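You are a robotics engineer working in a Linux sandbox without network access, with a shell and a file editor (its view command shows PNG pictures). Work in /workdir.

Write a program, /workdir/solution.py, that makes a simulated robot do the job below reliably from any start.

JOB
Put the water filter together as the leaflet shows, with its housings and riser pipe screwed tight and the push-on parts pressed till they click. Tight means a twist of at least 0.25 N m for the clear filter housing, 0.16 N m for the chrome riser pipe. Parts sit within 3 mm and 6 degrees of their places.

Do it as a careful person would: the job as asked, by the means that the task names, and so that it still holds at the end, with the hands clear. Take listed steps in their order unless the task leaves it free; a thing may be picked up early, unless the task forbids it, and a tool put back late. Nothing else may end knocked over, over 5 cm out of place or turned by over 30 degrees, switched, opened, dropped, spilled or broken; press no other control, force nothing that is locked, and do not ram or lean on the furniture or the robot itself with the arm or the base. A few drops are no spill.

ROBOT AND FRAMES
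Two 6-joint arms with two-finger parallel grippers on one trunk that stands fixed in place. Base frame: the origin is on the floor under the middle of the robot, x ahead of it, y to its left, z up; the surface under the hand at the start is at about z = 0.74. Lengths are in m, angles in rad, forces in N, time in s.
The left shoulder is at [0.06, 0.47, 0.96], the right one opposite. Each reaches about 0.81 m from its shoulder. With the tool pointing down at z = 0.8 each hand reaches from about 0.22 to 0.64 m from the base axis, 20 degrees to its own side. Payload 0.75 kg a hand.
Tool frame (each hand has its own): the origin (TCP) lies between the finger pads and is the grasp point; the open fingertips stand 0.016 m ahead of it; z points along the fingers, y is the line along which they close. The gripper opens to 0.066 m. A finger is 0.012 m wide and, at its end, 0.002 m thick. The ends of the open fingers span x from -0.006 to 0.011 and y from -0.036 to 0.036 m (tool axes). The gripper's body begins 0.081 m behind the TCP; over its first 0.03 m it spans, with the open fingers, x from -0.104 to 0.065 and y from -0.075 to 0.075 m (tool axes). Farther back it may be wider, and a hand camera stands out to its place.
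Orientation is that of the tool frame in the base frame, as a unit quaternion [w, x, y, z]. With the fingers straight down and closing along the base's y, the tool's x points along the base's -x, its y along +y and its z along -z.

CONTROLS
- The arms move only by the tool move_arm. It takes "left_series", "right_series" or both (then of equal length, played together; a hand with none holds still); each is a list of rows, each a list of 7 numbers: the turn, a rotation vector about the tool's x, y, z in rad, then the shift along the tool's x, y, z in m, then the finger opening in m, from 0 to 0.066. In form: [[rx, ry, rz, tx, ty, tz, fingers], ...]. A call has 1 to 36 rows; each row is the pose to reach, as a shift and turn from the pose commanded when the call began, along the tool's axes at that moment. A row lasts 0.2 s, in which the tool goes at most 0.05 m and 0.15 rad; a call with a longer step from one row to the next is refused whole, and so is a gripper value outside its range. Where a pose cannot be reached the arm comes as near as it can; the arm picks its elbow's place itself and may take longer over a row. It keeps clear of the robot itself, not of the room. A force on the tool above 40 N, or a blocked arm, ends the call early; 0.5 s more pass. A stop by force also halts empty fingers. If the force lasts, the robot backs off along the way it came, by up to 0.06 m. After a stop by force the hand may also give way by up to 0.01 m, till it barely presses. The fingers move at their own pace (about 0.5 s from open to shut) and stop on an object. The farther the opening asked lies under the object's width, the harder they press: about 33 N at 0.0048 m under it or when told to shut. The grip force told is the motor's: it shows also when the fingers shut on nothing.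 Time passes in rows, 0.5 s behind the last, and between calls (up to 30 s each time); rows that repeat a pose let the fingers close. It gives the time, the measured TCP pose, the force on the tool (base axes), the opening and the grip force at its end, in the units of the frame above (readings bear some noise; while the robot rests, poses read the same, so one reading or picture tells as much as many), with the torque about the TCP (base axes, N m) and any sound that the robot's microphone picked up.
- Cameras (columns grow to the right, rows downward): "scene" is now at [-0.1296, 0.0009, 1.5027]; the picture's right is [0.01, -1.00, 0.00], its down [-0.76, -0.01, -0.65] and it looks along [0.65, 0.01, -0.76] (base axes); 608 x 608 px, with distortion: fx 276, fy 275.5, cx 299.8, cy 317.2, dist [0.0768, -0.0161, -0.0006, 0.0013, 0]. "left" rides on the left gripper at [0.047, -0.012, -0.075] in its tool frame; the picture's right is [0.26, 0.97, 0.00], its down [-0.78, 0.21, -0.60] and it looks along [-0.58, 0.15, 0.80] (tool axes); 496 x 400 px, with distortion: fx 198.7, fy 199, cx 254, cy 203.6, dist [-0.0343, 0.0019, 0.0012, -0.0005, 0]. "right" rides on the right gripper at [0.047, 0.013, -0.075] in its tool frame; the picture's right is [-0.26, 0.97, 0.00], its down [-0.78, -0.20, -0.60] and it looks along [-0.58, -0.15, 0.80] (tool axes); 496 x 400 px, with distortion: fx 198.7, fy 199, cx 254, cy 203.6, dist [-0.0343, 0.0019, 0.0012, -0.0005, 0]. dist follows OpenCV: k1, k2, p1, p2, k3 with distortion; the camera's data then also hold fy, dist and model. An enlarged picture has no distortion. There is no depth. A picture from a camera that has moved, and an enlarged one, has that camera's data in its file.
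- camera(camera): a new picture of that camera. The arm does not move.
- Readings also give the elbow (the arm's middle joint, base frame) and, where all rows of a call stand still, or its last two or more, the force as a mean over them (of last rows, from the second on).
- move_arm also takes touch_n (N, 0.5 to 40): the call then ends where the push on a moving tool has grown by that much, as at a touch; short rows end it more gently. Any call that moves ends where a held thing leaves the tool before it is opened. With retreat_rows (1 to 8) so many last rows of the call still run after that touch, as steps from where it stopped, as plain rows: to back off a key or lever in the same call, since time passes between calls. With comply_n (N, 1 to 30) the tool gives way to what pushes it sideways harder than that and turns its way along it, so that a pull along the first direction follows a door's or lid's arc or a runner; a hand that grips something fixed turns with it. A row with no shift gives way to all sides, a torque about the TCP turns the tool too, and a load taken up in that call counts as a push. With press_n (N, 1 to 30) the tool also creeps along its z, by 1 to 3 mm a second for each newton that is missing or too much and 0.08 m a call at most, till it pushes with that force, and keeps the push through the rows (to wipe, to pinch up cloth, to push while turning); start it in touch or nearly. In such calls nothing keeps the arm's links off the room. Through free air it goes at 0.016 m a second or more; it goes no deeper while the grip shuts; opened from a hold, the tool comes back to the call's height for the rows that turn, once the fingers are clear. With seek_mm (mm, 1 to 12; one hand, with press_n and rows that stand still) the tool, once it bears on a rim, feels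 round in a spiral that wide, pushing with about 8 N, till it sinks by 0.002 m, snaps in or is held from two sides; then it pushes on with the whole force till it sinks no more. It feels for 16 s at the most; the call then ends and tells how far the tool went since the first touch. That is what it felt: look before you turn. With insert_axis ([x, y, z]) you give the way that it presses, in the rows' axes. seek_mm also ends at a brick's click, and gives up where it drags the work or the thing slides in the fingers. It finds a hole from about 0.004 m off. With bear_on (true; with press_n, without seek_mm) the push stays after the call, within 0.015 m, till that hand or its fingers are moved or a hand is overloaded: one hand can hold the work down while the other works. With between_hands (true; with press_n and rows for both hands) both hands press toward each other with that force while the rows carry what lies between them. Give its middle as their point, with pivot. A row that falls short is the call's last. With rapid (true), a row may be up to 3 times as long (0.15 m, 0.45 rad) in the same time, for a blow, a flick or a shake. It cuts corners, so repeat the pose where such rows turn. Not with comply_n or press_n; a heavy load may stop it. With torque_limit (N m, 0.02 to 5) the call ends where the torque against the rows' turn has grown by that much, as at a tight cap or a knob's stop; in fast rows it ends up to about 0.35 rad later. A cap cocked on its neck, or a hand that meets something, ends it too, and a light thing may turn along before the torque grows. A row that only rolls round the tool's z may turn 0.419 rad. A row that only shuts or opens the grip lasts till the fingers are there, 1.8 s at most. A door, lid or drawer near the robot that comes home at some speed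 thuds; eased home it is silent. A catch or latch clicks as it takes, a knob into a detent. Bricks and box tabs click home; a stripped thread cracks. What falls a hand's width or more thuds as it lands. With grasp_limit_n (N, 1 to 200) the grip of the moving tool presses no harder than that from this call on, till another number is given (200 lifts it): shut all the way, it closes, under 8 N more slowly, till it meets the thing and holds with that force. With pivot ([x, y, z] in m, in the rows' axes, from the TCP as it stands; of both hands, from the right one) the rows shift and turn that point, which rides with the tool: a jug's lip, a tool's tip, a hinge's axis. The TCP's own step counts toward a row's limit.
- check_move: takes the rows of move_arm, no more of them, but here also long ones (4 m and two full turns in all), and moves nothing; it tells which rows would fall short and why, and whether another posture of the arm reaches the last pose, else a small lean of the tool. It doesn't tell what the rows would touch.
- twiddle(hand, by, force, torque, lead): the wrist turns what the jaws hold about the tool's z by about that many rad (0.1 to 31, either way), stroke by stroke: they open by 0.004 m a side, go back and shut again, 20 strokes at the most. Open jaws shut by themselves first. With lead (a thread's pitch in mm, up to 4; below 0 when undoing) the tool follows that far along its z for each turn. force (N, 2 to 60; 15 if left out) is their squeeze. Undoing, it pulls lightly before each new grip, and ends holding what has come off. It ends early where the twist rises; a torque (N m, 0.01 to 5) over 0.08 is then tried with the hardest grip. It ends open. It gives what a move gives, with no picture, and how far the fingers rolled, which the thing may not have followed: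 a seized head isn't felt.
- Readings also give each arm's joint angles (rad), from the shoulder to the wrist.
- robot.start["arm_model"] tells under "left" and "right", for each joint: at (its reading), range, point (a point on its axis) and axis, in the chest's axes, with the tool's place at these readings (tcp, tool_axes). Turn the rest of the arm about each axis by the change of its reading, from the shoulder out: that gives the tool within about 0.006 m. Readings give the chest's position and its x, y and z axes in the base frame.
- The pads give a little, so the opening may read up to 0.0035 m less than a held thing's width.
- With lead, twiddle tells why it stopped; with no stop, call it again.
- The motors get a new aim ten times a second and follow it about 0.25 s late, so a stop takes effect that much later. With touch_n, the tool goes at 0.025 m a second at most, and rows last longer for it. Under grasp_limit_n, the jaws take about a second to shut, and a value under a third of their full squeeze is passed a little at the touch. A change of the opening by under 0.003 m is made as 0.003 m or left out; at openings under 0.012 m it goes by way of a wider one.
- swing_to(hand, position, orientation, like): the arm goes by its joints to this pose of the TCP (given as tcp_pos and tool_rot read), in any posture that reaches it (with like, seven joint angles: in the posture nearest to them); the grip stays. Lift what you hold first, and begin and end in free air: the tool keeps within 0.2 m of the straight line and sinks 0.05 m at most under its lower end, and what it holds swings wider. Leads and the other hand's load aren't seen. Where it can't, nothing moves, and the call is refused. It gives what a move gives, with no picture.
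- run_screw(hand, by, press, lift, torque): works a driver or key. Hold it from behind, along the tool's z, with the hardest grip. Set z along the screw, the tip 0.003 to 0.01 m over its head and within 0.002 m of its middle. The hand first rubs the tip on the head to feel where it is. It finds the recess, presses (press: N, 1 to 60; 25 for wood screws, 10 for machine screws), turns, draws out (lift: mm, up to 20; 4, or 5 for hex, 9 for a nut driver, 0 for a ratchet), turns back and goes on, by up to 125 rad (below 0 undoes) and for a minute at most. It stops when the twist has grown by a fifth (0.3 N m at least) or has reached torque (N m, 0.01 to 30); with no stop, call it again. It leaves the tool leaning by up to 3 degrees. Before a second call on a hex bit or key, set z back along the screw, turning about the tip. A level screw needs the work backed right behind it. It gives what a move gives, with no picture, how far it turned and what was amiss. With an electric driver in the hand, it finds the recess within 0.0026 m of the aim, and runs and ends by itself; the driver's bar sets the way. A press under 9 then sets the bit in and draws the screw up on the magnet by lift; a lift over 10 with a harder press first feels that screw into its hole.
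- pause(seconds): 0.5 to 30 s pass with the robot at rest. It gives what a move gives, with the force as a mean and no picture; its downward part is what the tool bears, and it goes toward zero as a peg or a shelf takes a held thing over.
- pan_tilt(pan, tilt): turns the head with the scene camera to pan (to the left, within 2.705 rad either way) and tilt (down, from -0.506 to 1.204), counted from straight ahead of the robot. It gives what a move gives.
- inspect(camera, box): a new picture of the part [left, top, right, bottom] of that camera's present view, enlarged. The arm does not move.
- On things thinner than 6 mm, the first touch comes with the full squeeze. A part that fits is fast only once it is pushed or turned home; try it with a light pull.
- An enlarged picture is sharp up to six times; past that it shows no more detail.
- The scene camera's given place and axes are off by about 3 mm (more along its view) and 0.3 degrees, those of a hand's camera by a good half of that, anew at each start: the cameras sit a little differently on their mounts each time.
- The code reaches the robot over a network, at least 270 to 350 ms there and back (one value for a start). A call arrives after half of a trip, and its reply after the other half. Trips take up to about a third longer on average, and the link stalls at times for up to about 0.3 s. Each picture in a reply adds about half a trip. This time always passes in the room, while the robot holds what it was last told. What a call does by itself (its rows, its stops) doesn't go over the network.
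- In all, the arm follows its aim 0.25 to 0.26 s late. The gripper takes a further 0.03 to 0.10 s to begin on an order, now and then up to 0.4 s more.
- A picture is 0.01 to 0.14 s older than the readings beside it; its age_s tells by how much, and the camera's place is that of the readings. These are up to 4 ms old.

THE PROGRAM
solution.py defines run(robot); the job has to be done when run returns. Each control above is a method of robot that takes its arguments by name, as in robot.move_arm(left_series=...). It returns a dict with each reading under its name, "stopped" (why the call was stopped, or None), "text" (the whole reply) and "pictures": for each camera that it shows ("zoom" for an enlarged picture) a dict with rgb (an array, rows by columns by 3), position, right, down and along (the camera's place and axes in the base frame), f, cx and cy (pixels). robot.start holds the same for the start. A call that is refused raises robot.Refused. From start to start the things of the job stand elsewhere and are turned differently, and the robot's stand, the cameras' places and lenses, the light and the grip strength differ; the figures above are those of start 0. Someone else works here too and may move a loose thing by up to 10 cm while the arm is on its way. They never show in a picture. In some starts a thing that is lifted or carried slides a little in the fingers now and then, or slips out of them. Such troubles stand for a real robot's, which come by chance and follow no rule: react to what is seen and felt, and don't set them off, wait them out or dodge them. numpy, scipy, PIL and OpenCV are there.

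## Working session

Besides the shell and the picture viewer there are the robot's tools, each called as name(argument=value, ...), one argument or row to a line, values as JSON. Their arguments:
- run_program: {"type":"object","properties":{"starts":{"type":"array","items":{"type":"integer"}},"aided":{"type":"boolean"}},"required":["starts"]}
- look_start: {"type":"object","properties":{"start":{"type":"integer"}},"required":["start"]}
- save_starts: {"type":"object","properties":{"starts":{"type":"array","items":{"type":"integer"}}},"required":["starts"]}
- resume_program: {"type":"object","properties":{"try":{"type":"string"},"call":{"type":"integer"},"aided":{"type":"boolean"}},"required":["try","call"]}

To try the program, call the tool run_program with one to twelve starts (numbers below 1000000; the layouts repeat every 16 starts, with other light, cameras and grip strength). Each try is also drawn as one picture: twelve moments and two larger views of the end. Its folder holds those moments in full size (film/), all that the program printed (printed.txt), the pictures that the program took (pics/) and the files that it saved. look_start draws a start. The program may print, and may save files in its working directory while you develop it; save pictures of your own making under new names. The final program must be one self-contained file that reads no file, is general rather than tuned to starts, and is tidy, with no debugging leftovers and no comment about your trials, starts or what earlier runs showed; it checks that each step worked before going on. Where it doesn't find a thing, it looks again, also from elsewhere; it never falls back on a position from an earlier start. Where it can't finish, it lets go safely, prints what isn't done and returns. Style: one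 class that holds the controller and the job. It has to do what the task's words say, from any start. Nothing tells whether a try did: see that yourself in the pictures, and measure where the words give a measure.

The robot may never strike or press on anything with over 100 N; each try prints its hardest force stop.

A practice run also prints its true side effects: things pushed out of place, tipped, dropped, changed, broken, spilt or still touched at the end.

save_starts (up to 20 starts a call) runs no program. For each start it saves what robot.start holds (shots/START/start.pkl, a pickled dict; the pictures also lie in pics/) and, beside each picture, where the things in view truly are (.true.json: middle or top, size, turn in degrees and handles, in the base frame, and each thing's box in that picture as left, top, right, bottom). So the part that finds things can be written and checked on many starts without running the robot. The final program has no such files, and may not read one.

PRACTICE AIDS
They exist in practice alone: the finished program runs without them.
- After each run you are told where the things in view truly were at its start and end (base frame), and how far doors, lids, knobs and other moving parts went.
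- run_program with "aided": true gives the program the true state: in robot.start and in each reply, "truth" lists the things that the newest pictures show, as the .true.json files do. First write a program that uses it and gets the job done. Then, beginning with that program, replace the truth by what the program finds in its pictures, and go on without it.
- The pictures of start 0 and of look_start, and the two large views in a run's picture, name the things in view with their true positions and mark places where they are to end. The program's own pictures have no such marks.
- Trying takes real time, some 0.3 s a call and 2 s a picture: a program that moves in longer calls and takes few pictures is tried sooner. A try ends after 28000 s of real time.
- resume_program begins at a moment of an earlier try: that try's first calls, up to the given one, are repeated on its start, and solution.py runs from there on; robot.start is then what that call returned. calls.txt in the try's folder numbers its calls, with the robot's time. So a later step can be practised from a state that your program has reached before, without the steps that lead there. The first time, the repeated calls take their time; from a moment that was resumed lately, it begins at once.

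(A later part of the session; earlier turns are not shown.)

```bash
cd /workdir && ls && cat tools.sh && wc -l prog/* && cat prog/a_geometry.py
```

```text
__pycache__
data
mk.sh
pics
prog
runs
shots
solution.py
src
start0
tmp
tools.sh
last(){ ls -d /workdir/runs/* | tail -1; }
  210 prog/a_geometry.py
  154 prog/b_shapes.py
  174 prog/c_vision.py
  156 prog/d_survey.py
  694 total
"""Assembles the water filter: rings, cartridges, housings, connector, riser, spout and knob.

Poses are 4 x 4 matrices in the robot's base frame. A part's own frame has its origin at the foot
of its axis and z up as it sits when fitted. The filter base has x from its socket to its stud.
"""
from functools import partial
from itertools import product
from types import SimpleNamespace

import cv2
import numpy as np
from scipy.ndimage import gaussian_filter1d
from scipy.spatial.transform import Rotation

PI = np.pi
UP = np.array([0, 0, 1.0])
TABLE = 0.74

# ---------------------------------------------------------------- poses


def spin(axis, angle):
    """Turn about the x (0), y (1) or z (2) axis, for any array of angles."""
    i, j = (axis + 1) % 3, (axis + 2) % 3
    T = np.zeros(np.shape(angle) + (4, 4)) + np.eye(4)
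    T[..., i, i] = T[..., j, j] = np.cos(angle)
    T[..., j, i], T[..., i, j] = np.sin(angle), -np.sin(angle)
    return T


rx, ry, rz = (partial(spin, axis) for axis in range(3))


def at(x=0.0, y=0.0, z=0.0):
    T = np.zeros(np.broadcast(x, y, z).shape + (4, 4)) + np.eye(4)
    T[..., 0, 3], T[..., 1, 3], T[..., 2, 3] = x, y, z
    return T


def pose(R, p):
    T = at(*p)
    T[:3, :3] = Rotation.from_matrix(R).as_matrix()
    return T


def nudge(x):
    """The pose for a rotation vector and a shift."""
    T = at(*x[3:6])
    T[:3, :3] = Rotation.from_rotvec(x[:3]).as_matrix()
    return T


def size_of(T):
    """The rotation vector and the shift of a pose."""
    return np.concatenate([Rotation.from_matrix(T[..., :3, :3]).as_rotvec(), T[..., :3, 3]], -1)


inv = np.linalg.inv


def apply(T, points):
    return points @ np.swapaxes(T[..., :3, :3], -1, -2) + (T[:3, 3] if T.ndim == 2 else T[..., None, :3, 3])


def norm(v):
    return np.linalg.norm(v, axis=-1)


def unit(v):
    return v / (norm(v)[..., None] + 1e-12)


def bearing(v):
    return np.arctan2(v[..., 1], v[..., 0])


def wrap(angle):
    return (angle + PI) % (2 * PI) - PI


def about(point, turn):
    """A turn, given in the base's axes, about a point."""
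    return at(*point) @ turn @ at(*-point)


def grid(*axes):
    return np.stack(np.meshgrid(*axes, indexing="ij"), -1).reshape(-1, len(axes))


def aim(heading, lean, roll=0.0):
    """Tool leaning from straight down toward heading. With roll 0 its camera is underneath."""
    return rz(heading) @ ry(PI - lean) @ rz(roll)


# ---------------------------------------------------------------- arms

HANDS = ("left", "right")
OTHER = {"left": "right", "right": "left"}
SIDE = {"left": -1, "right": 1}
SHOULDER = {"left": np.array([0.06, 0.47, 0.96]), "right": np.array([0.06, -0.47, 0.96])}
JOINT_LOW = np.array([-1.9, -1.75, 0.5, -2.95, 0.2, -2.97])
JOINT_HIGH = np.array([1.9, 1.19, 3.0, 2.95, 2.1, 2.97])
STIFFNESS = np.array([72, 255, 380, 100, 130, 10])
WIDE = 0.066


def links(hand, q):
    """Frames of the upper arm, the forearm, the wrist and the tool."""
    side = SIDE[hand]
    upper = at(*SHOULDER[hand]) @ rz(side * q[..., 0]) @ ry(q[..., 1])
    fore = upper @ at(0.06, 0, 0.3) @ ry(q[..., 2] - PI / 2)
    wrist = fore @ at(0.3) @ rx(side * q[..., 3]) @ ry(q[..., 4])
    return upper, fore, wrist, wrist @ rx(side * q[..., 5]) @ at(0.2) @ ry(PI / 2)


def forward(hand, q):
    return links(hand, q)[3]


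def inverse(hand, T):
    """Joint angles with the elbow up and the wrist bent forward; NaN beyond the arm's length."""
    side = SIDE[hand]
    wrist = T[..., :3, 3] - 0.2 * T[..., :3, 2] - SHOULDER[hand]
    upper, fore, slant = np.hypot(0.06, 0.3), 0.3, np.arctan2(0.06, 0.3)
    span = np.where(norm(wrist) < upper + fore, np.maximum(norm(wrist), 0.05), np.nan)
    shoulder = (np.arctan2(norm(wrist[..., :2]), wrist[..., 2]) - slant
                - np.arccos((upper ** 2 + span ** 2 - fore ** 2) / (2 * upper * span)))
    elbow = PI + slant - np.arccos((upper ** 2 + fore ** 2 - span ** 2) / (2 * upper * fore))
    M = ry(PI / 2 - shoulder - elbow) @ rz(-bearing(wrist)) @ T @ ry(-PI / 2)
    return np.stack([side * bearing(wrist), shoulder, elbow,
                     side * np.arctan2(M[..., 1, 0], -M[..., 2, 0]),
                     np.arccos(np.clip(M[..., 0, 0], -1, 1)),
                     side * np.arctan2(M[..., 0, 1], M[..., 0, 2])], -1)


def strain(q):
    """How awkward a posture is; infinite where the joints can't take it."""
    over = partial(np.maximum, 0)
    cost = (over(0.9 - q[..., 2]) * 4 + over(0.45 - q[..., 4]) * 5 + over(q[..., 4] - 1.8) * 3
            + over(abs(q[..., 3]) - 1.2) * 0.6 + over(abs(q[..., 5]) - 2.6) * 2 + over(q[..., 1] - 1.05) * 6)
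    return np.where(((q > JOINT_LOW) & (q < JOINT_HIGH)).all(-1), cost, np.inf)


def joint_axes(hand, q):
    upper, fore, wrist, tool = links(hand, q)
    side = SIDE[hand]
    axes = [side * UP, upper[:3, 1], fore[:3, 1], side * fore[:3, 0], wrist[:3, 1], side * wrist[:3, 0]]
    return np.array(axes), np.array([T[:3, 3] for T in (upper, upper, fore, wrist, wrist, wrist)]), tool


def jacobian(hand, q):
    """Turn and shift of the tool for each joint's turn."""
    axes, points, tool = joint_axes(hand, q)
    return np.vstack([axes.T, np.cross(axes, tool[:3, 3] - points).T])


def slack(hand, q):
    """By how much each joint's command has to lead it: against its load, and against friction."""
    axes, points, tool = joint_axes(hand, q)
    masses = [(0.8, points[1] + 0.75 * (points[2] - points[1]), 1),
              (0.75, points[2] + 0.62 * (points[3] - points[2]), 2),
              (0.85, apply(tool, np.array([-0.01, 0, -0.115])), 5)]
    load = sum((axes * np.cross(centre - points, -9.81 * mass * UP)).sum(1) * (np.arange(6) <= last)
               for mass, centre, last in masses)
    sag = np.array([0, 4.2, 0, 0, 0, 0]) - np.array([0, 3.15, 1.7, 12, 12, 12]) * load
    friction = np.array([1.7, 7.4, 5, 4, 4.8, 2.8]) + np.array([0, 0.85, 0.6, 0, 0, 0]) * abs(load)
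    return sag / 1000, friction / 1000


# The gripper's body as boxes in the tool frame (mm): x from, x to, half width in y, z from, z to.
GRIPPER = np.array([[-39, 31, 24, -100, -56], [-27, 27, 77, -98, -70], [25, 63, 25, -92, -66],
                    [-113, -35, 27, -132, -91], [-32, 32, 32, -215, -98]]) / 1000


def finger_section(z):
    """A finger's extent in x and its thickness at this place along the tool."""
    back = np.clip((0.016 - z) / 0.064, 0, 1)
    return -0.002 - 0.025 * back, 0.008 + 0.019 * back, np.minimum(0.002 + 0.0346 * back, 0.03)


def in_gripper(points, opening, margin):
    x, y, z = points[..., 0], abs(points[..., 1]), points[..., 2]
    low, high, thick = finger_section(z)
    hit = ((z < 0.016 + margin) & (z > -0.07) & (x > low - margin) & (x < high + margin)
           & (y > opening / 2 - margin) & (y < opening / 2 + thick + margin))
    for x0, x1, half, z0, z1 in GRIPPER + 2 * margin * np.array([-1, 1, 1, -1, 1]):
        hit |= (x > x0) & (x < x1) & (y < half) & (z > z0) & (z < z1)
    return hit


def finger_points(*openings):
    points = []
    for z in np.array([16, 11, 4, -4, -13, -24, -36, -48, -60]) / 1000:
        low, high, thick = finger_section(z)
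        ys = np.r_[np.array(openings) / 2, max(openings) / 2 + thick * np.array([0.5, 1])]
        points.append(grid(np.linspace(low, high, 3), np.r_[ys, -ys], [z]))
    return np.concatenate(points)


def body_points():
    points = []
    for x0, x1, half, z0, z1 in GRIPPER:
        low, high = np.array([x0, -half, z0]), np.array([x1, half, z1])
        box = grid(*[np.linspace(a, b, int((b - a) / 0.028) + 2) for a, b in zip(low, high)])
        points.append(box[(np.isclose(box, low) | np.isclose(box, high)).any(1)])
    return np.concatenate(points)


BODY = body_points()
FOREARM = grid(np.linspace(0.05, 0.33, 9), [-0.035, 0, 0.035], [-0.035, 0.035])
```

```bash
cd /workdir && cat prog/b_shapes.py prog/c_vision.py
```

```text
# ---------------------------------------------------------------- shapes

QUARTERS = (np.arange(4) + 0.5) / 4
RAY = np.r_[np.arange(1, 8), np.geomspace(8, 130, 22)][:, None, None] / 1000


def circle(angle):
    return np.stack([np.cos(angle), np.sin(angle), 0 * angle], -1)


def lathe(profile, colour=None, creases=(), place=np.eye(4)):
    """A turned piece. profile: radius and height in mm, from its foot round the outside to its top."""
    corners = np.array(profile, float) / 1000
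    sides = np.diff(corners, axis=0)
    foot = corners[:, 1].min() - 0.001
    section = np.zeros((int((corners[:, 1].max() - foot) * 4000) + 5, int(corners[:, 0].max() * 4000) + 5), np.uint8)
    cv2.fillPoly(section, [np.round((corners - [0, foot]) * 4000).astype(np.int32)], 1)
    skin = [r * circle(np.linspace(0, 2 * PI, int(r * 3500) + 2)) + z * UP
            for a, b in zip(corners, corners[1:]) for r, z in np.linspace(a, b, int(norm(b - a) / 0.0018) + 2)]
    return SimpleNamespace(corners=corners, lengths=norm(sides), normals=unit(sides[:, ::-1] * [1, -1]), foot=foot,
                           section=cv2.erode(section, np.ones((3, 3))) > 0, creases=creases, colour=colour,
                           place=place, skin=np.concatenate(skin), outline=lathe_outline)


def slab(half_x, half_y, height, radius=0, colour=None, place=np.eye(4)):
    """The top of a box whose edges are rounded by radius (mm)."""
    size = np.array([half_x, half_y, height, radius]) / 1000
    skin = grid(*[np.linspace(-half, half, int(half / 0.001) + 2) for half in size[:2]], [size[2]])
    return SimpleNamespace(size=size, section=None, colour=colour, place=place, skin=skin, outline=slab_outline)


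def moved(piece, T):
    return SimpleNamespace(**{**vars(piece), "place": T @ piece.place})


def shape(*pieces, extras=()):
    """Pieces are seen and solid; extras are only solid."""
    skins = [apply(piece.place, piece.skin) for piece in (*pieces, *extras)]
    skin = np.concatenate(skins).astype(np.float32)
    painted = [(piece.colour, points[np.random.default_rng(0).permutation(len(points))[:160]])
               for piece, points in zip(pieces, skins) if piece.colour]
    _, spread = np.unique(np.round(skin / 0.009), axis=0, return_index=True)
    return SimpleNamespace(pieces=pieces, skin=skin, hull=skin[spread], foot=skins[0], painted=painted,
                           centre=(skin.min(0) + skin.max(0)).astype(float) / 2)


def lathe_outline(piece, eye):
    """Short runs of four points along the edges: points, tangents, outward directions, is it a contour."""
    corners, normals, runs = piece.corners, piece.normals, []
    for k in range(1, len(corners) - 1):
        count = max(8, round(corners[k, 0] * 2 * PI / 0.006))
        out = circle((np.arange(count)[:, None] + QUARTERS) * 2 * PI / count)
        points = corners[k, 0] * out + corners[k, 1] * UP
        view = eye - points.mean(1)
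        before, after = (r * (out.mean(1) * view).sum(1) + z * view[:, 2] for r, z in normals[k - 1:k + 1])
        convex = normals[k - 1, 0] * normals[k, 1] > normals[k - 1, 1] * normals[k, 0]
        contour = (before * after < 0) & convex
        seen = contour | ((before > 0) & (after > 0) & (k in piece.creases))
        r, z = normals[k - 1] + normals[k]
        tangent = out[..., [1, 0, 2]] * [-1, 1, 0]
        runs.append((points[seen], tangent[seen], (r * out + z * UP)[seen], contour[seen]))
    for k, (r, z) in enumerate(normals):
        count = round(piece.lengths[k] / 0.005)
        graze = (corners[k, 0] - z * (eye[2] - corners[k, 1]) / max(r, 0.3)) / max(norm(eye[:2]), 1e-6)
        if count and r > 0.3 and abs(graze) < 0.98:
            steps = ((np.arange(count)[:, None] + QUARTERS) / count)[..., None]
            along = corners[k] + steps * (corners[k + 1] - corners[k])
            for out in circle(bearing(eye) + np.arccos(graze) * np.array([-1, 1])):
                points = along[..., :1] * out + along[..., 1:] * UP
                runs.append((points, 0 * points + r * UP - z * out, 0 * points + r * out + z * UP, np.ones(count, bool)))
    return runs


def slab_outline(piece, eye):
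    half_x, half_y, height, radius = piece.size
    runs = []
    for k, out in enumerate(circle(np.arange(4) * PI / 2)):
        half, reach = (half_x, half_y) if k % 2 else (half_y, half_x)
        along, count = np.cross(UP, out), int(half / 0.0032)
        middle = out * (reach - radius) + (height - radius) * UP
        view = eye - middle - along * ((eye - middle) @ along)
        across = unit(np.cross(along, view))
        graze = radius / norm(view) * unit(view) + across * np.sign(across @ out)
        if graze[2] > 0 or radius == 0:
            steps = ((np.arange(count)[:, None] + QUARTERS) / count * 2 - 1)[..., None]
            points = middle + radius * graze + along * steps * (half - 0.005)
            runs.append((points, 0 * points + along, 0 * points + graze, np.ones(count, bool)))
    return runs


def within(thing, points):
    """Which points, given in the shape's frame, lie in its turned pieces."""
    hit = np.zeros(points.shape[:-1], bool)
    for piece in thing.pieces:
        if piece.section is not None:
            local = apply(inv(piece.place), points)
            rows, columns = piece.section.shape
            hit |= piece.section[np.clip(np.rint((local[..., 2] - piece.foot) * 4000).astype(int), 0, rows - 1),
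                                 np.minimum(np.rint(norm(local[..., :2]) * 4000).astype(int), columns - 1)]
    return hit


def facing(thing, points, eye):
    return ~within(thing, points + RAY * unit(eye - points)).any(0)


def outline(thing, eye):
    runs = []
    for piece in thing.pieces:
        R = piece.place[:3, :3].T
        runs += [(points @ R + piece.place[:3, 3], tangents @ R, outward @ R, contour)
                 for points, tangents, outward, contour in piece.outline(piece, apply(inv(piece.place), eye))]
    runs = [np.concatenate(column) for column in zip(*runs)]
    seen = facing(thing, runs[0][:, 1:3].mean(1), eye)
    return [column[seen] for column in runs]


BOSS = [(0, 31), (21.3, 31), (21.3, 42), (19, 43.8), (17.16, 43.8), (17.16, 32), (4.96, 32), (4.96, 46), (3, 48), (0, 48)]
BOSS_X, SOCKET_X, STUD_X = (-0.078, 0.0, 0.078), -0.136, 0.138
BASE = shape(slab(158, 45.22, 32.1, 7.7, "white"),
             *[lathe(BOSS, None, (4, 7), at(x)) for x in BOSS_X],
             lathe([(0, 31), (9.9, 31), (9.9, 44), (6.5, 44), (4.42, 42.2), (4.42, 33), (0, 33)], None, (4,), at(SOCKET_X)),
             lathe([(0, 31), (5.1, 31), (5.1, 40), (3.5, 41.7), (0, 41.7)], None, (), at(STUD_X)))
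BOARD_RIM = [slab(150, 1.5, 11, place=at(y=y)) for y in (-0.1185, 0.1185)] + \
            [slab(1.5, 120, 11, place=at(x)) for x in (-0.1485, 0.1485)]
GREEN_BOARD = shape(slab(150, 120, 8, 0, "mint"), *[slab(2, 110, 15, place=at(x)) for x in (-0.085, -0.055)], extras=BOARD_RIM)
BEIGE_BOARD = shape(slab(150, 120, 8, 0, "beige"),
                    lathe([(0, 8), (5, 8), (5, 17), (4, 18), (0, 18)], None, (3,), at(-0.01, -0.06)),
                    lathe([(0, 8), (9, 8), (9, 22), (4.5, 22), (4.5, 9), (0, 9)], None, (2, 3), at(-0.1, 0.07)), extras=BOARD_RIM)
LEAFLET = shape(slab(100, 215, 4, 0, "white", ry(-0.9) @ at(0.1)))


def cartridge(colour):
    return shape(lathe([(5.2, 0), (15, 0), (15, 6), (14.3, 6.5), (14.3, 73.5), (15, 74), (15, 80), (7, 80), (5.2, 78),
                        (5.2, 0)], colour, (6, 7)))


SHAPES = {
    "ring": shape(lathe([(22.5, 0.1), (22.6, 0), (26.5, 0), (26.5, 4), (22.5, 4), (22.5, 0.1), (22.6, 0)], "red")),
    "white": cartridge("white"), "black": cartridge("black"), "green": cartridge("green"),
    "housing": shape(lathe([(21.6, 0), (26.8, 0), (26.8, 18), (24.9, 18), (21.6, 18), (21.6, 0), (26.8, 0)], "blue", (2,)),
                     lathe([(0, 18), (25, 18), (25, 74), (23.7, 80.5), (20, 86), (14.5, 89.7), (8, 91), (0, 91)])),
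    "connector": shape(lathe([(0, 11.5), (9, 11.5), (9, 26), (7.5, 27.5), (4.2, 27.5), (4.2, 31), (5.5, 31), (4.3, 37),
                              (5.3, 37), (4, 43), (0, 43)], "orange"),
                       lathe([(0, 0), (3.2, 0), (4.2, 1), (4.2, 11.5), (0, 11.5)], "orange")),
    "riser": shape(lathe([(0, 0), (13.8, 0), (13.8, 14), (11, 18), (0, 18)], "chrome"),
                   lathe([(0, 18), (7.5, 18), (7.5, 76), (5, 76), (5, 86.5), (3.5, 88), (0, 88)], "chrome")),
    "spout": shape(lathe([(0, 0), (12, 0), (12, 26), (3.5, 26), (3.5, 36), (2.5, 37), (0, 37)], "chrome"),
                   lathe([(0, 11), (4.5, 11), (4.5, 47), (0, 47)], "chrome", (), at(z=0.018) @ rx(PI / 2)),
                   lathe([(0, 0), (4.5, 0), (4.5, 12), (0, 12)], "chrome", (), at(y=-0.0555, z=0.002))),
    "knob": shape(lathe([(0, 0), (12.8, 0), (12.8, 14), (11, 16), (0, 16)], "blue")),
}


# ---------------------------------------------------------------- pictures

MIX = np.array([[0.2, 0.25, 0.15], [0.7, -0.7, 0], [0.4, 0.4, -0.8]], np.float32)
FIT_ROUNDS = ((7, 3.5), (6, 2.5), (4, 1.5), (3, 1), (3, 0.8))


def as_view(picture):
    """A picture with its lens, and with the pose that the robot tells for its camera."""
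    told = pose(np.column_stack([picture["right"], picture["down"], picture["along"]]), picture["position"])
    return SimpleNamespace(rgb=picture["rgb"], tones=None, told=told, pose=told, dist=picture.get("dist"),
                           focal=np.array([picture["f"], picture.get("fy", picture["f"])]),
                           middle=np.array([picture["cx"], picture["cy"]]), hides=None, play=0.01)


def project(view, points):
    local = apply(inv(view.pose), points)
    xy = local[..., :2] / np.maximum(local[..., 2:], 1e-3)
    if view.dist is not None:
        k1, k2, p1, p2, k3 = view.dist
        r2 = np.minimum((xy ** 2).sum(-1, keepdims=True), 4)
        xy = xy * (1 + r2 * (k1 + r2 * (k2 + r2 * k3)) + 2 * (xy @ [[p2], [p1]])) + r2 * [p2, p1]
    return xy * view.focal + view.middle


def on_level(view, pixel, z):
    """Where the ray through a pixel of an undistorted picture meets a level."""
    ray = view.pose[:3, :3] @ np.r_[(pixel - view.middle) / view.focal, 1]
    return view.pose[:3, 3] + ray * (z - view.pose[2, 3]) / ray[2]


def scale_at(view, point):
    """Pixels to the metre."""
    return view.focal[0] / max(apply(inv(view.pose), point)[2], 0.02)


def in_frame(view, pixels):
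    return ((pixels > 3) & (pixels < np.array(view.rgb.shape[1::-1]) - 4)).all(-1)


def seen_edges(view, thing, T):
    """The shape's edges that the picture can show: points, pixels, outward normals, is it a contour."""
    points, tangents, outward, contour = outline(thing, apply(inv(T), view.pose[:3, 3]))
    points = apply(T, points)
    pixels = project(view, points)
    along, out = (project(view, points + 1e-4 * way @ T[:3, :3].T) - pixels for way in (tangents, outward))
    normals = unit(along)[..., ::-1] * [1, -1]
    normals *= np.where((out * normals).sum((1, 2)) < 0, -1, 1)[:, None, None]
    seen = in_frame(view, pixels).all(1) & (norm(along).min(1) > 2.5e-5 * scale_at(view, apply(T, thing.centre)))
    if view.hides:
        seen[seen] = ~view.hides(points[seen].mean(1))
    return points[seen], pixels[seen], normals[seen], contour[seen]


def nearest_edges(view, pixels, normals, reach, sigma, step):
    """For each run of points, how far off the likeliest edge lies, and how clear it is (0 to 1)."""
    offsets = np.arange(-reach, reach + 0.25, 0.5)
    probes = (pixels[:, :, None] + step * offsets[:, None] * normals[:, :, None]).astype(np.float32)
    colours = cv2.remap(view.rgb, probes.reshape(-1, len(offsets), 2), None, cv2.INTER_LINEAR, None, cv2.BORDER_REPLICATE)
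    tones = colours.reshape(len(pixels), 4, -1, 3).mean(1) @ MIX.T
    slope = 2 * norm(gaussian_filter1d(tones, 1.4, axis=1, order=1, mode="nearest"))
    peak = (slope[:, 1:-1] >= slope[:, :-2]) & (slope[:, 1:-1] > slope[:, 2:])
    best = (peak * np.sqrt(slope[:, 1:-1]) * np.exp(-0.5 * (offsets[1:-1] / sigma) ** 2)).argmax(1)
    rows = np.arange(len(best))
    a, b, c = (slope[rows, best + k] for k in range(3))
    found = offsets[best + 1] + 0.25 * np.clip((a - c) / (a - 2 * b + c - 1e-9), -1, 1)
    return found * step, b / (b + 8) * peak[rows, best]


def fit(views, thing, T, prior, guess=None, shifts=None):
    """Lays the shape's edges on those of the pictures.

    prior is the covariance of a turn about the shape's centre and a shift, around the pose T. The search
    begins at guess, displaced in each picture by its shift (pixels). Each picture may slide by its play.
    """
    centre = apply(T, thing.centre)
    steps = [max(1.0, 0.0005 * scale_at(view, centre)) for view in views]
    belief = np.diag(np.r_[np.zeros(6), np.repeat([view.play ** -2 for view in views], 2)])
    belief[:6, :6] = inv(prior)
    x = np.zeros(len(belief))
    if guess is not None:
        x[:6] = size_of(about(-centre, guess @ inv(T)))
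    result = SimpleNamespace(pose=T, centre=centre, offset=x[:6], cov=prior, quality=0.0, count=0)
    for reach, sigma in ((0, 2),) * (shifts is not None) + FIT_ROUNDS:
        rows = []
        for k, (view, step) in enumerate(zip(views, steps)):
            points, pixels, normals, _ = seen_edges(view, thing, about(centre, nudge(x)) @ T)
            if len(points) < 4:
                continue
            if reach:
                found, clear = nearest_edges(view, pixels + x[6 + 2 * k:8 + 2 * k], normals, reach, sigma, step)
            else:
                found, clear = normals.mean(1) @ shifts[k], np.full(len(points), 0.5)
            pull = np.stack([((project(view, points + 1e-5 * way) - pixels) * normals).sum(2) / 1e-5 for way in np.eye(3)], -1)
            J = np.zeros((len(points), len(x)))
            J[:, :6] = np.concatenate([np.cross(points - centre - x[3:6], pull), pull], -1).mean(1)
            J[:, 6 + 2 * k:8 + 2 * k] = normals.mean(1)
            rows.append((J / step, found / step, clear))
        if not rows:
            return result
        J, found, clear = (np.concatenate(column) for column in zip(*rows))
        change, miss = np.zeros(len(x)), found * bool(reach)
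        for _ in range(5):
            weight = clear / (miss ** 2 + sigma ** 2 / 4) / 4
            information = J.T @ (J * weight[:, None]) + belief
            change = np.linalg.solve(information, J.T @ (weight * found) - belief @ x)
            miss = found - J @ change
        x = x + change
    return SimpleNamespace(pose=about(centre, nudge(x)) @ T, centre=centre, offset=x[:6], cov=inv(information)[:6, :6],
                           quality=(clear * np.exp(-0.5 * (miss / 0.7) ** 2)).mean(), count=len(miss))


def search(view, thing, poses, reach, coarse, paints=None):
    """Slides the shape, in each pose, over the picture by up to reach pixels: (score, pose, shift), best first."""
    templates = []
    for T in poses:
        _, pixels, normals, contour = seen_edges(view, thing, T)
        if len(pixels) < 6:
            continue
        pixels, normals = pixels.mean(1), normals.mean(1)
        parts = [(pixels, np.rint(bearing(normals) / PI * 8).astype(int) % 8, 1.0)]
        if paints:
            eye, inner = apply(inv(T), view.pose[:3, 3]), np.concatenate([points for _, points in thing.painted])
            inner = apply(T, inner[facing(thing, inner, eye)])
            outer = (pixels + 2.5 * coarse * normals)[contour]
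            parts += [(project(view, inner), 8, 1.0), (outer, 8, -0.6)]
        templates.append((T, [part for part in parts if len(part[0])]))
    if not templates:
        return []
    span = int(reach / coarse) + 1
    every = np.concatenate([pixels for _, parts in templates for pixels, _, _ in parts])
    corner = np.floor(every.min(0) / coarse - span - 2) * coarse
    size = (np.ceil((every.max(0) - corner) / coarse) + span + 3).astype(int)
    to_window = np.array([[1, 0, -corner[0]], [0, 1, -corner[1]]]) / coarse

    def window(image):
        image = cv2.GaussianBlur(image, (0, 0), 0.5 * coarse)
        return cv2.warpAffine(image, to_window, tuple(size), borderMode=cv2.BORDER_REPLICATE).astype(np.float32)

    tones = window(view.rgb) @ MIX.T
    dx, dy = cv2.Sobel(tones, -1, 1, 0) / 8, cv2.Sobel(tones, -1, 0, 1) / 8
    slopes = [norm(dx * float(np.cos(a)) + dy * float(np.sin(a))) for a in np.arange(8) * PI / 8]
    layers = [slope / (slope + 8) - 0.5 * cross / (cross + 8) for slope, cross in zip(slopes, slopes[4:] + slopes[:4])]
    if paints:
        layers.append(window(paints[thing.painted[0][0]]) / 255)
    results = []
    for T, parts in templates:
        score = np.zeros((2 * span + 1, 2 * span + 1), np.float32)
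        for pixels, which, weight in parts:
            cells = np.rint((pixels - corner) / coarse).astype(int) - span
            total = np.zeros_like(score)
            for (u, v), k in zip(cells.tolist(), np.broadcast_to(which, len(cells)).tolist()):
                total += layers[k][v:v + len(score), u:u + len(score)]
            score += total * (weight / len(cells))
        _, best, _, cell = cv2.minMaxLoc(score)
        results.append((best, T, (np.array(cell) - span) * coarse))
    return sorted(results, key=lambda result: -result[0])


def plan_view(views):
    """Joins pictures of one camera into one that looks straight down on the table."""
    eye, step, size = views[0].pose[:3, 3], 0.0008, (1700, 1000)
    plan = as_view({"rgb": None, "position": eye, "right": [0, -1, 0], "down": [-1, 0, 0], "along": [0, 0, -1],
                    "f": (eye[2] - TABLE) / step, "cx": (0.68 - eye[1]) / step, "cy": (0.98 - eye[0]) / step})
    coarse = grid(0.98 - (np.arange(size[1] // 10) * 10 + 4.5) * step, 0.68 - (np.arange(size[0] // 10) * 10 + 4.5) * step, [TABLE])
    plan.rgb, total = np.zeros((*size[::-1], 3), np.uint8), np.zeros(size[::-1], np.float32)
    for view in views:
        pixels = cv2.resize(project(view, coarse).reshape(size[1] // 10, -1, 2).astype(np.float32), size)
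        border = np.minimum(pixels, np.float32(view.rgb.shape[1::-1]) - pixels).min(2)
        weight = np.clip(border - 3, 0, 40 if view.dist is None else 1) ** 2
        plan.rgb = cv2.blendLinear(plan.rgb, cv2.remap(view.rgb, pixels, None, cv2.INTER_CUBIC), total, weight)
        total += weight
    return plan
```

```bash
cd /workdir && cat prog/d_survey.py tmp/lib.py tmp/sv.py
```

```text
# ---------------------------------------------------------------- the table as a map of heights

CELL = 0.002
MAP_CORNER, MAP_SIZE = np.array([-0.1, -0.9]), (600, 900)


def cells(points):
    index = ((points[..., :2] - MAP_CORNER) / CELL).astype(int)
    return np.clip(index[..., 0], 0, MAP_SIZE[0] - 1), np.clip(index[..., 1], 0, MAP_SIZE[1] - 1)


def relief(things):
    heights = np.full(MAP_SIZE, TABLE, np.float32)
    for thing in things:
        points = apply(thing.pose, thing.shape.skin)
        np.maximum.at(heights, cells(points), points[:, 2].astype(np.float32))
    return cv2.morphologyEx(heights, cv2.MORPH_CLOSE, np.ones((2, 2)), anchor=(0, 0))


def laid(thing, turn):
    """The shape so turned, with its centre over the origin and its lowest point at height 0."""
    x, y, _ = apply(turn, thing.centre)
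    return at(-x, -y, -apply(turn, thing.skin)[:, 2].min()) @ turn


def set_down(thing, T, heights):
    """The pose T, raised or lowered until the shape's first piece rests on the map."""
    foot = apply(T, thing.foot)
    foot = foot[foot[:, 2] < foot[:, 2].min() + 0.0004]
    return at(z=np.percentile(heights[cells(foot)], 92) - foot[:, 2].min()) @ T


# The ways in which each thing can rest: its turn, and over what range its heading makes a difference.
UPRIGHT, ON_SIDE = (np.eye(4), 0), (ry(PI / 2), 2 * PI)
RESTS = {
    "ring": [UPRIGHT], "housing": [UPRIGHT, (ry(1.595), 2 * PI)], "connector": [ON_SIDE],
    **{colour: [UPRIGHT, (ry(PI / 2), PI)] for colour in ("white", "black", "green")},
    "riser": [(ry(1.675), 2 * PI), UPRIGHT], "knob": [UPRIGHT, (ry(PI), 0), ON_SIDE],
    "spout": [(rx(0.13) @ ry(PI / 2), 2 * PI), (rx(0.13) @ ry(-PI / 2), 2 * PI), (np.eye(4), 2 * PI)],
}


# ---------------------------------------------------------------- finding things

# Where each paint lies in (green - red, blue - green) / brightness, its spread there, and its range of brightness.
PAINTS = {
    "red": (-0.8, -0.03, 0.16, 0.15, 9), "orange": (-0.57, -0.3, 0.14, 0.2, 9), "blue": (0.24, 0.6, 0.2, 0.12, 9),
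    "green": (0.62, -0.45, 0.18, 0.12, 9), "mint": (0.27, -0.16, 0.09, 0.25, 9), "black": (0, 0, 9, -1, 0.22),
    "white": (-0.01, -0.02, 0.07, 0.68, 9), "chrome": (-0.02, -0.02, 0.07, 0.2, 9), "wood": (-0.12, -0.18, 0.07, 0.4, 9),
}


def paints_in(rgb, white):
    """For each paint, a picture of how much each pixel looks like it."""
    red, green, blue = cv2.split(cv2.GaussianBlur(rgb, (0, 0), 1) / np.float32(white))
    bright = np.maximum(np.maximum(red, green), blue) + 0.02
    a, b = (green - red) / bright, (blue - green) / bright
    paints = {}
    for name, (a0, b0, spread, low, high) in PAINTS.items():
        like = np.exp(-0.5 * (((a - a0) ** 2 + (b - b0) ** 2) / spread ** 2) ** 2)
        paints[name] = np.uint8(255 * like * np.clip(np.minimum(bright - low, high - bright) / 0.08 + 0.5, 0, 1))
    yellow = cv2.blur(a - 0.75 * b, (7, 7))
    paints["beige"] = np.uint8(paints["wood"] * np.clip((yellow - np.median(yellow[::4, ::4])) / 0.04, 0, 1))
    return paints


def strike_out(view, paints, thing, T):
    """Takes a thing that has been found out of the paints."""
    mask = np.zeros(view.rgb.shape[:2], np.uint8)
    for piece in thing.pieces:
        pixels = project(view, apply(T @ piece.place, piece.skin[::5]))
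        if piece.section is None:
            pixels = np.r_[pixels, project(view, apply(T @ piece.place, piece.skin[::5] * [1, 1, 0]))]
        if len(piece.skin) and (piece.colour == "red"):
            cv2.polylines(mask, [cv2.convexHull(np.int32(pixels))], True, 1, 14)
        else:
            cv2.fillConvexPoly(mask, cv2.convexHull(np.int32(pixels)), 1)
    mask = cv2.dilate(mask, np.ones((5, 5))) > 0
    own = {piece.colour for piece in thing.pieces}
    for name in own | {"white", "chrome"}:
        if name:
            paints[name][mask] = 0


def seeds_in(paint, radius, count):
    """The middles of the largest patches of a paint."""
    mass = cv2.GaussianBlur(cv2.resize(paint, None, fx=0.25, fy=0.25, interpolation=cv2.INTER_AREA) / np.float32(255),
                            (0, 0), radius / 8)
    seeds, first = [], mass.max()
    while len(seeds) < count and mass.max() > max(0.3 * first, 0.04):
        cell = cv2.minMaxLoc(mass)[3]
        seeds.append(np.array(cell) * 4 + 1.5)
        cv2.circle(mass, cell, int(radius / 4) + 1, 0, -1)
    return seeds


def resting_prior(shift, height, lean, turn=0.15):
    return np.diag([lean, lean, turn, shift, shift, height]) ** 2


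def locate(view, paints, thing, rests, heights, count=2):
    """The best place for a shape in a plan view: (score, pose)."""
    radius = norm(thing.hull - thing.centre).max()
    large, pixel = radius > 0.1, 1 / scale_at(view, TABLE * UP)
    coarse, painted = (6 if large else 2), np.concatenate([points for _, points in thing.painted]).mean(0)
    prior = resting_prior(0.008, 0.001, 0.003) if large else resting_prior(0.005, 0.002, 0.05)

    def resting(T):
        return T if large else set_down(thing, T, heights)

    def slid(T, shift):
        centre = apply(T, thing.centre)
        return resting(at(*(on_level(view, project(view, centre) + shift, centre[2]) - centre)) @ T)

    found = []
    for seed in seeds_in(paints[thing.painted[0][0]], min(radius, 0.15) / pixel, count):
        poses = []
        for turn, span in rests:
            T = at(z=TABLE) @ (turn if large else laid(thing, turn))
            low, high = span if np.ndim(span) else (0, span)
            for heading in np.arange(low, high + 1e-6, min(0.011 / radius, 0.26) if radius < 0.1 else 0.08):
                U = at(z=TABLE) @ rz(heading) @ at(z=-TABLE) @ T
                middle = apply(U, painted)
                poses.append(resting(at(*(on_level(view, seed, middle[2]) - middle)) @ U))
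        found += [(score, slid(T, shift)) for score, T, shift in search(view, thing, poses, 0.8 * radius / pixel, coarse, paints)[:4]]
    best = (0.0, None)
    for _, T in sorted(found, key=lambda entry: -entry[0])[:5]:
        if large:
            turned = [about(apply(T, thing.centre), rz(angle)) @ T for angle in np.arange(-3, 4) * 0.02]
            T = slid(*search(view, thing, turned, 0.02 / pixel, 2, paints)[0][1:])
        result = fit([view], thing, T, prior)
        score = result.quality + sum(entry[0] for entry in search(view, thing, [result.pose], 0, 2, paints))
        if score > best[0]:
            best = (score, result.pose)
    return best


SIGHT_LINE = np.r_[np.arange(1.5, 30, 1.5), np.geomspace(30, 500, 45)][:, None, None] / 1000


def blocker(eye, heights, arms, loads):
    """A test for points that the eye can't see behind the map, the arms (links, opening) and their loads."""
    def hides(points):
        probes = points + np.minimum(SIGHT_LINE, norm(eye - points)[:, None] - 0.035) * unit(eye - points)
        hit = probes[..., 2] < heights[cells(probes)] - 0.001
        hit[:2] = False
        for (upper, fore, _, tool), opening in arms:
            hit |= in_gripper(apply(inv(tool), probes), opening, 0.001)
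            hit |= (abs(apply(inv(fore), probes) - [0.15, 0, 0]) < [0.2, 0.04, 0.04]).all(-1)
            hit |= (abs(apply(inv(upper), probes) - [0, 0, 0.15]) < [0.06, 0.06, 0.2]).all(-1)
        for load in loads:
            hit |= within(load.shape, apply(inv(load.pose), probes))
        return hit.any(0)
    return hides
import pickle,glob,sys,time,os
os.environ['OMP_NUM_THREADS']=os.environ['OPENBLAS_NUM_THREADS']='1'
for f in sorted(glob.glob('/workdir/prog/[a-e]_*.py')): exec(compile(open(f).read(),f,'exec'))
from PIL import Image
np.set_printoptions(precision=1,suppress=True,linewidth=200)
DIRS=sorted(glob.glob('/workdir/runs/02[78]*'))
def load(i): return pickle.load(open(DIRS[i]+'/data.pkl','rb'))
def draw(view,thing,T,im=None,k=1,col=(255,0,0)):
    im=cv2.resize(view.rgb,None,fx=k,fy=k,interpolation=cv2.INTER_CUBIC) if im is None else im
    P,uv,n,c=seen_edges(view,thing,T)
    for v in uv.reshape(-1,2): im[int(round((v[1]+.5)*k-.5)),int(round((v[0]+.5)*k-.5))]=col
    return im
KEY={'base':'base','ring':'ring','white s':'white','black':'black','green m':'green','clear':'housing','riser':'riser','spout':'spout','knob':'knob','connector':'connector','green h':'gboard','beige':'bboard'}
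def kind(t): return [v for k,v in KEY.items() if k in t['name']].__add__([t['name']])[0]
exec(open('/workdir/tmp/lib.py').read())
ORDER=[('ring',3),('housing',3),('knob',1),('connector',1),('green',1),('black',1),('white',1),('riser',1),('spout',1)]
def survey(V):
    S=V.rgb[:850:4,::4].reshape(-1,3); white=np.median(S[S[:,2]>=np.percentile(S[:,2],93)],0)
    paints=paints_in(V.rgb,white); things=[]; H=relief([])
    front=np.nonzero(paints['wood'].mean(1)>80)[0].max()
    for p in paints.values(): p[front:]=0
    for k,sh,span in (('leaflet',LEAFLET,(-.6,.6)),('base',BASE,2*PI),('gboard',GREEN_BOARD,(-.6,.6)),('bboard',BEIGE_BOARD,(-.6,.6))):
        t0=time.time(); sc,T=locate(V,paints,sh,[(np.eye(4),span)],H,1); things.append(SimpleNamespace(kind=k,shape=sh,pose=T,score=sc,dt=time.time()-t0))
        if 'board' not in k: strike_out(V,paints,sh,T)
    H=relief(things)
    for k,n in ORDER:
        for j in range(n):
            t0=time.time(); sc,T=locate(V,paints,SHAPES[k],RESTS[k],H,3 if k in('riser','spout','white') else 2)
            if T is None: print('none',k); continue
            things.append(SimpleNamespace(kind=k,shape=SHAPES[k],pose=T,score=sc,dt=time.time()-t0)); strike_out(V,paints,SHAPES[k],T)
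    return things,paints
if __name__=='__main__':
  for i in map(int,sys.argv[1:]):
    D=load(i); V=plan_view([as_view(p) for p in [D['scene']]+D['tiles']]); things,paints=survey(V); im=V.rgb.copy()
    TR=[t for t in D['truth']]; TR+=list({t['name']:t for v in D['views'] for t in v[2] if t['name'] not in [a['name'] for a in TR]}.values())
    out=[]; e0=None
    for t in things:
        draw(V,t.shape,t.pose,im,col=(255,0,255)); c=apply(t.pose,t.shape.centre); L=[a for a in TR if kind(a)==t.kind]
        if not L: out.append('%s %.2f'%(t.kind[:4],t.score)); continue
        a=min(L,key=lambda a:norm(a['centre']-c)); e=(c-a['centre'])*1e3
        if t.kind=='base': e0=e*[1,1,0]
        elif e0 is not None: e=e-e0
        if t.kind in ('base','gboard','bboard'): ang=np.degrees(wrap(bearing(t.pose[:3,0])-np.radians(a['yaw']+(90 if 'board' in t.kind else 0))))
        else: ang=np.degrees(np.arccos(t.pose[2,2]))-a['tilt']
        out.append('%s %.2f(%d,%d,%d;%d)'%(t.kind[:4],t.score,*np.round(e),round(ang)))
    print(i,' '.join(out),'%.0fs'%sum(t.dt for t in things)); Image.fromarray(im).save(f'tmp/sv{i}.png'); pickle.dump([(t.kind,t.pose) for t in things],open(f'tmp/sv{i}.pkl','wb'))
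```

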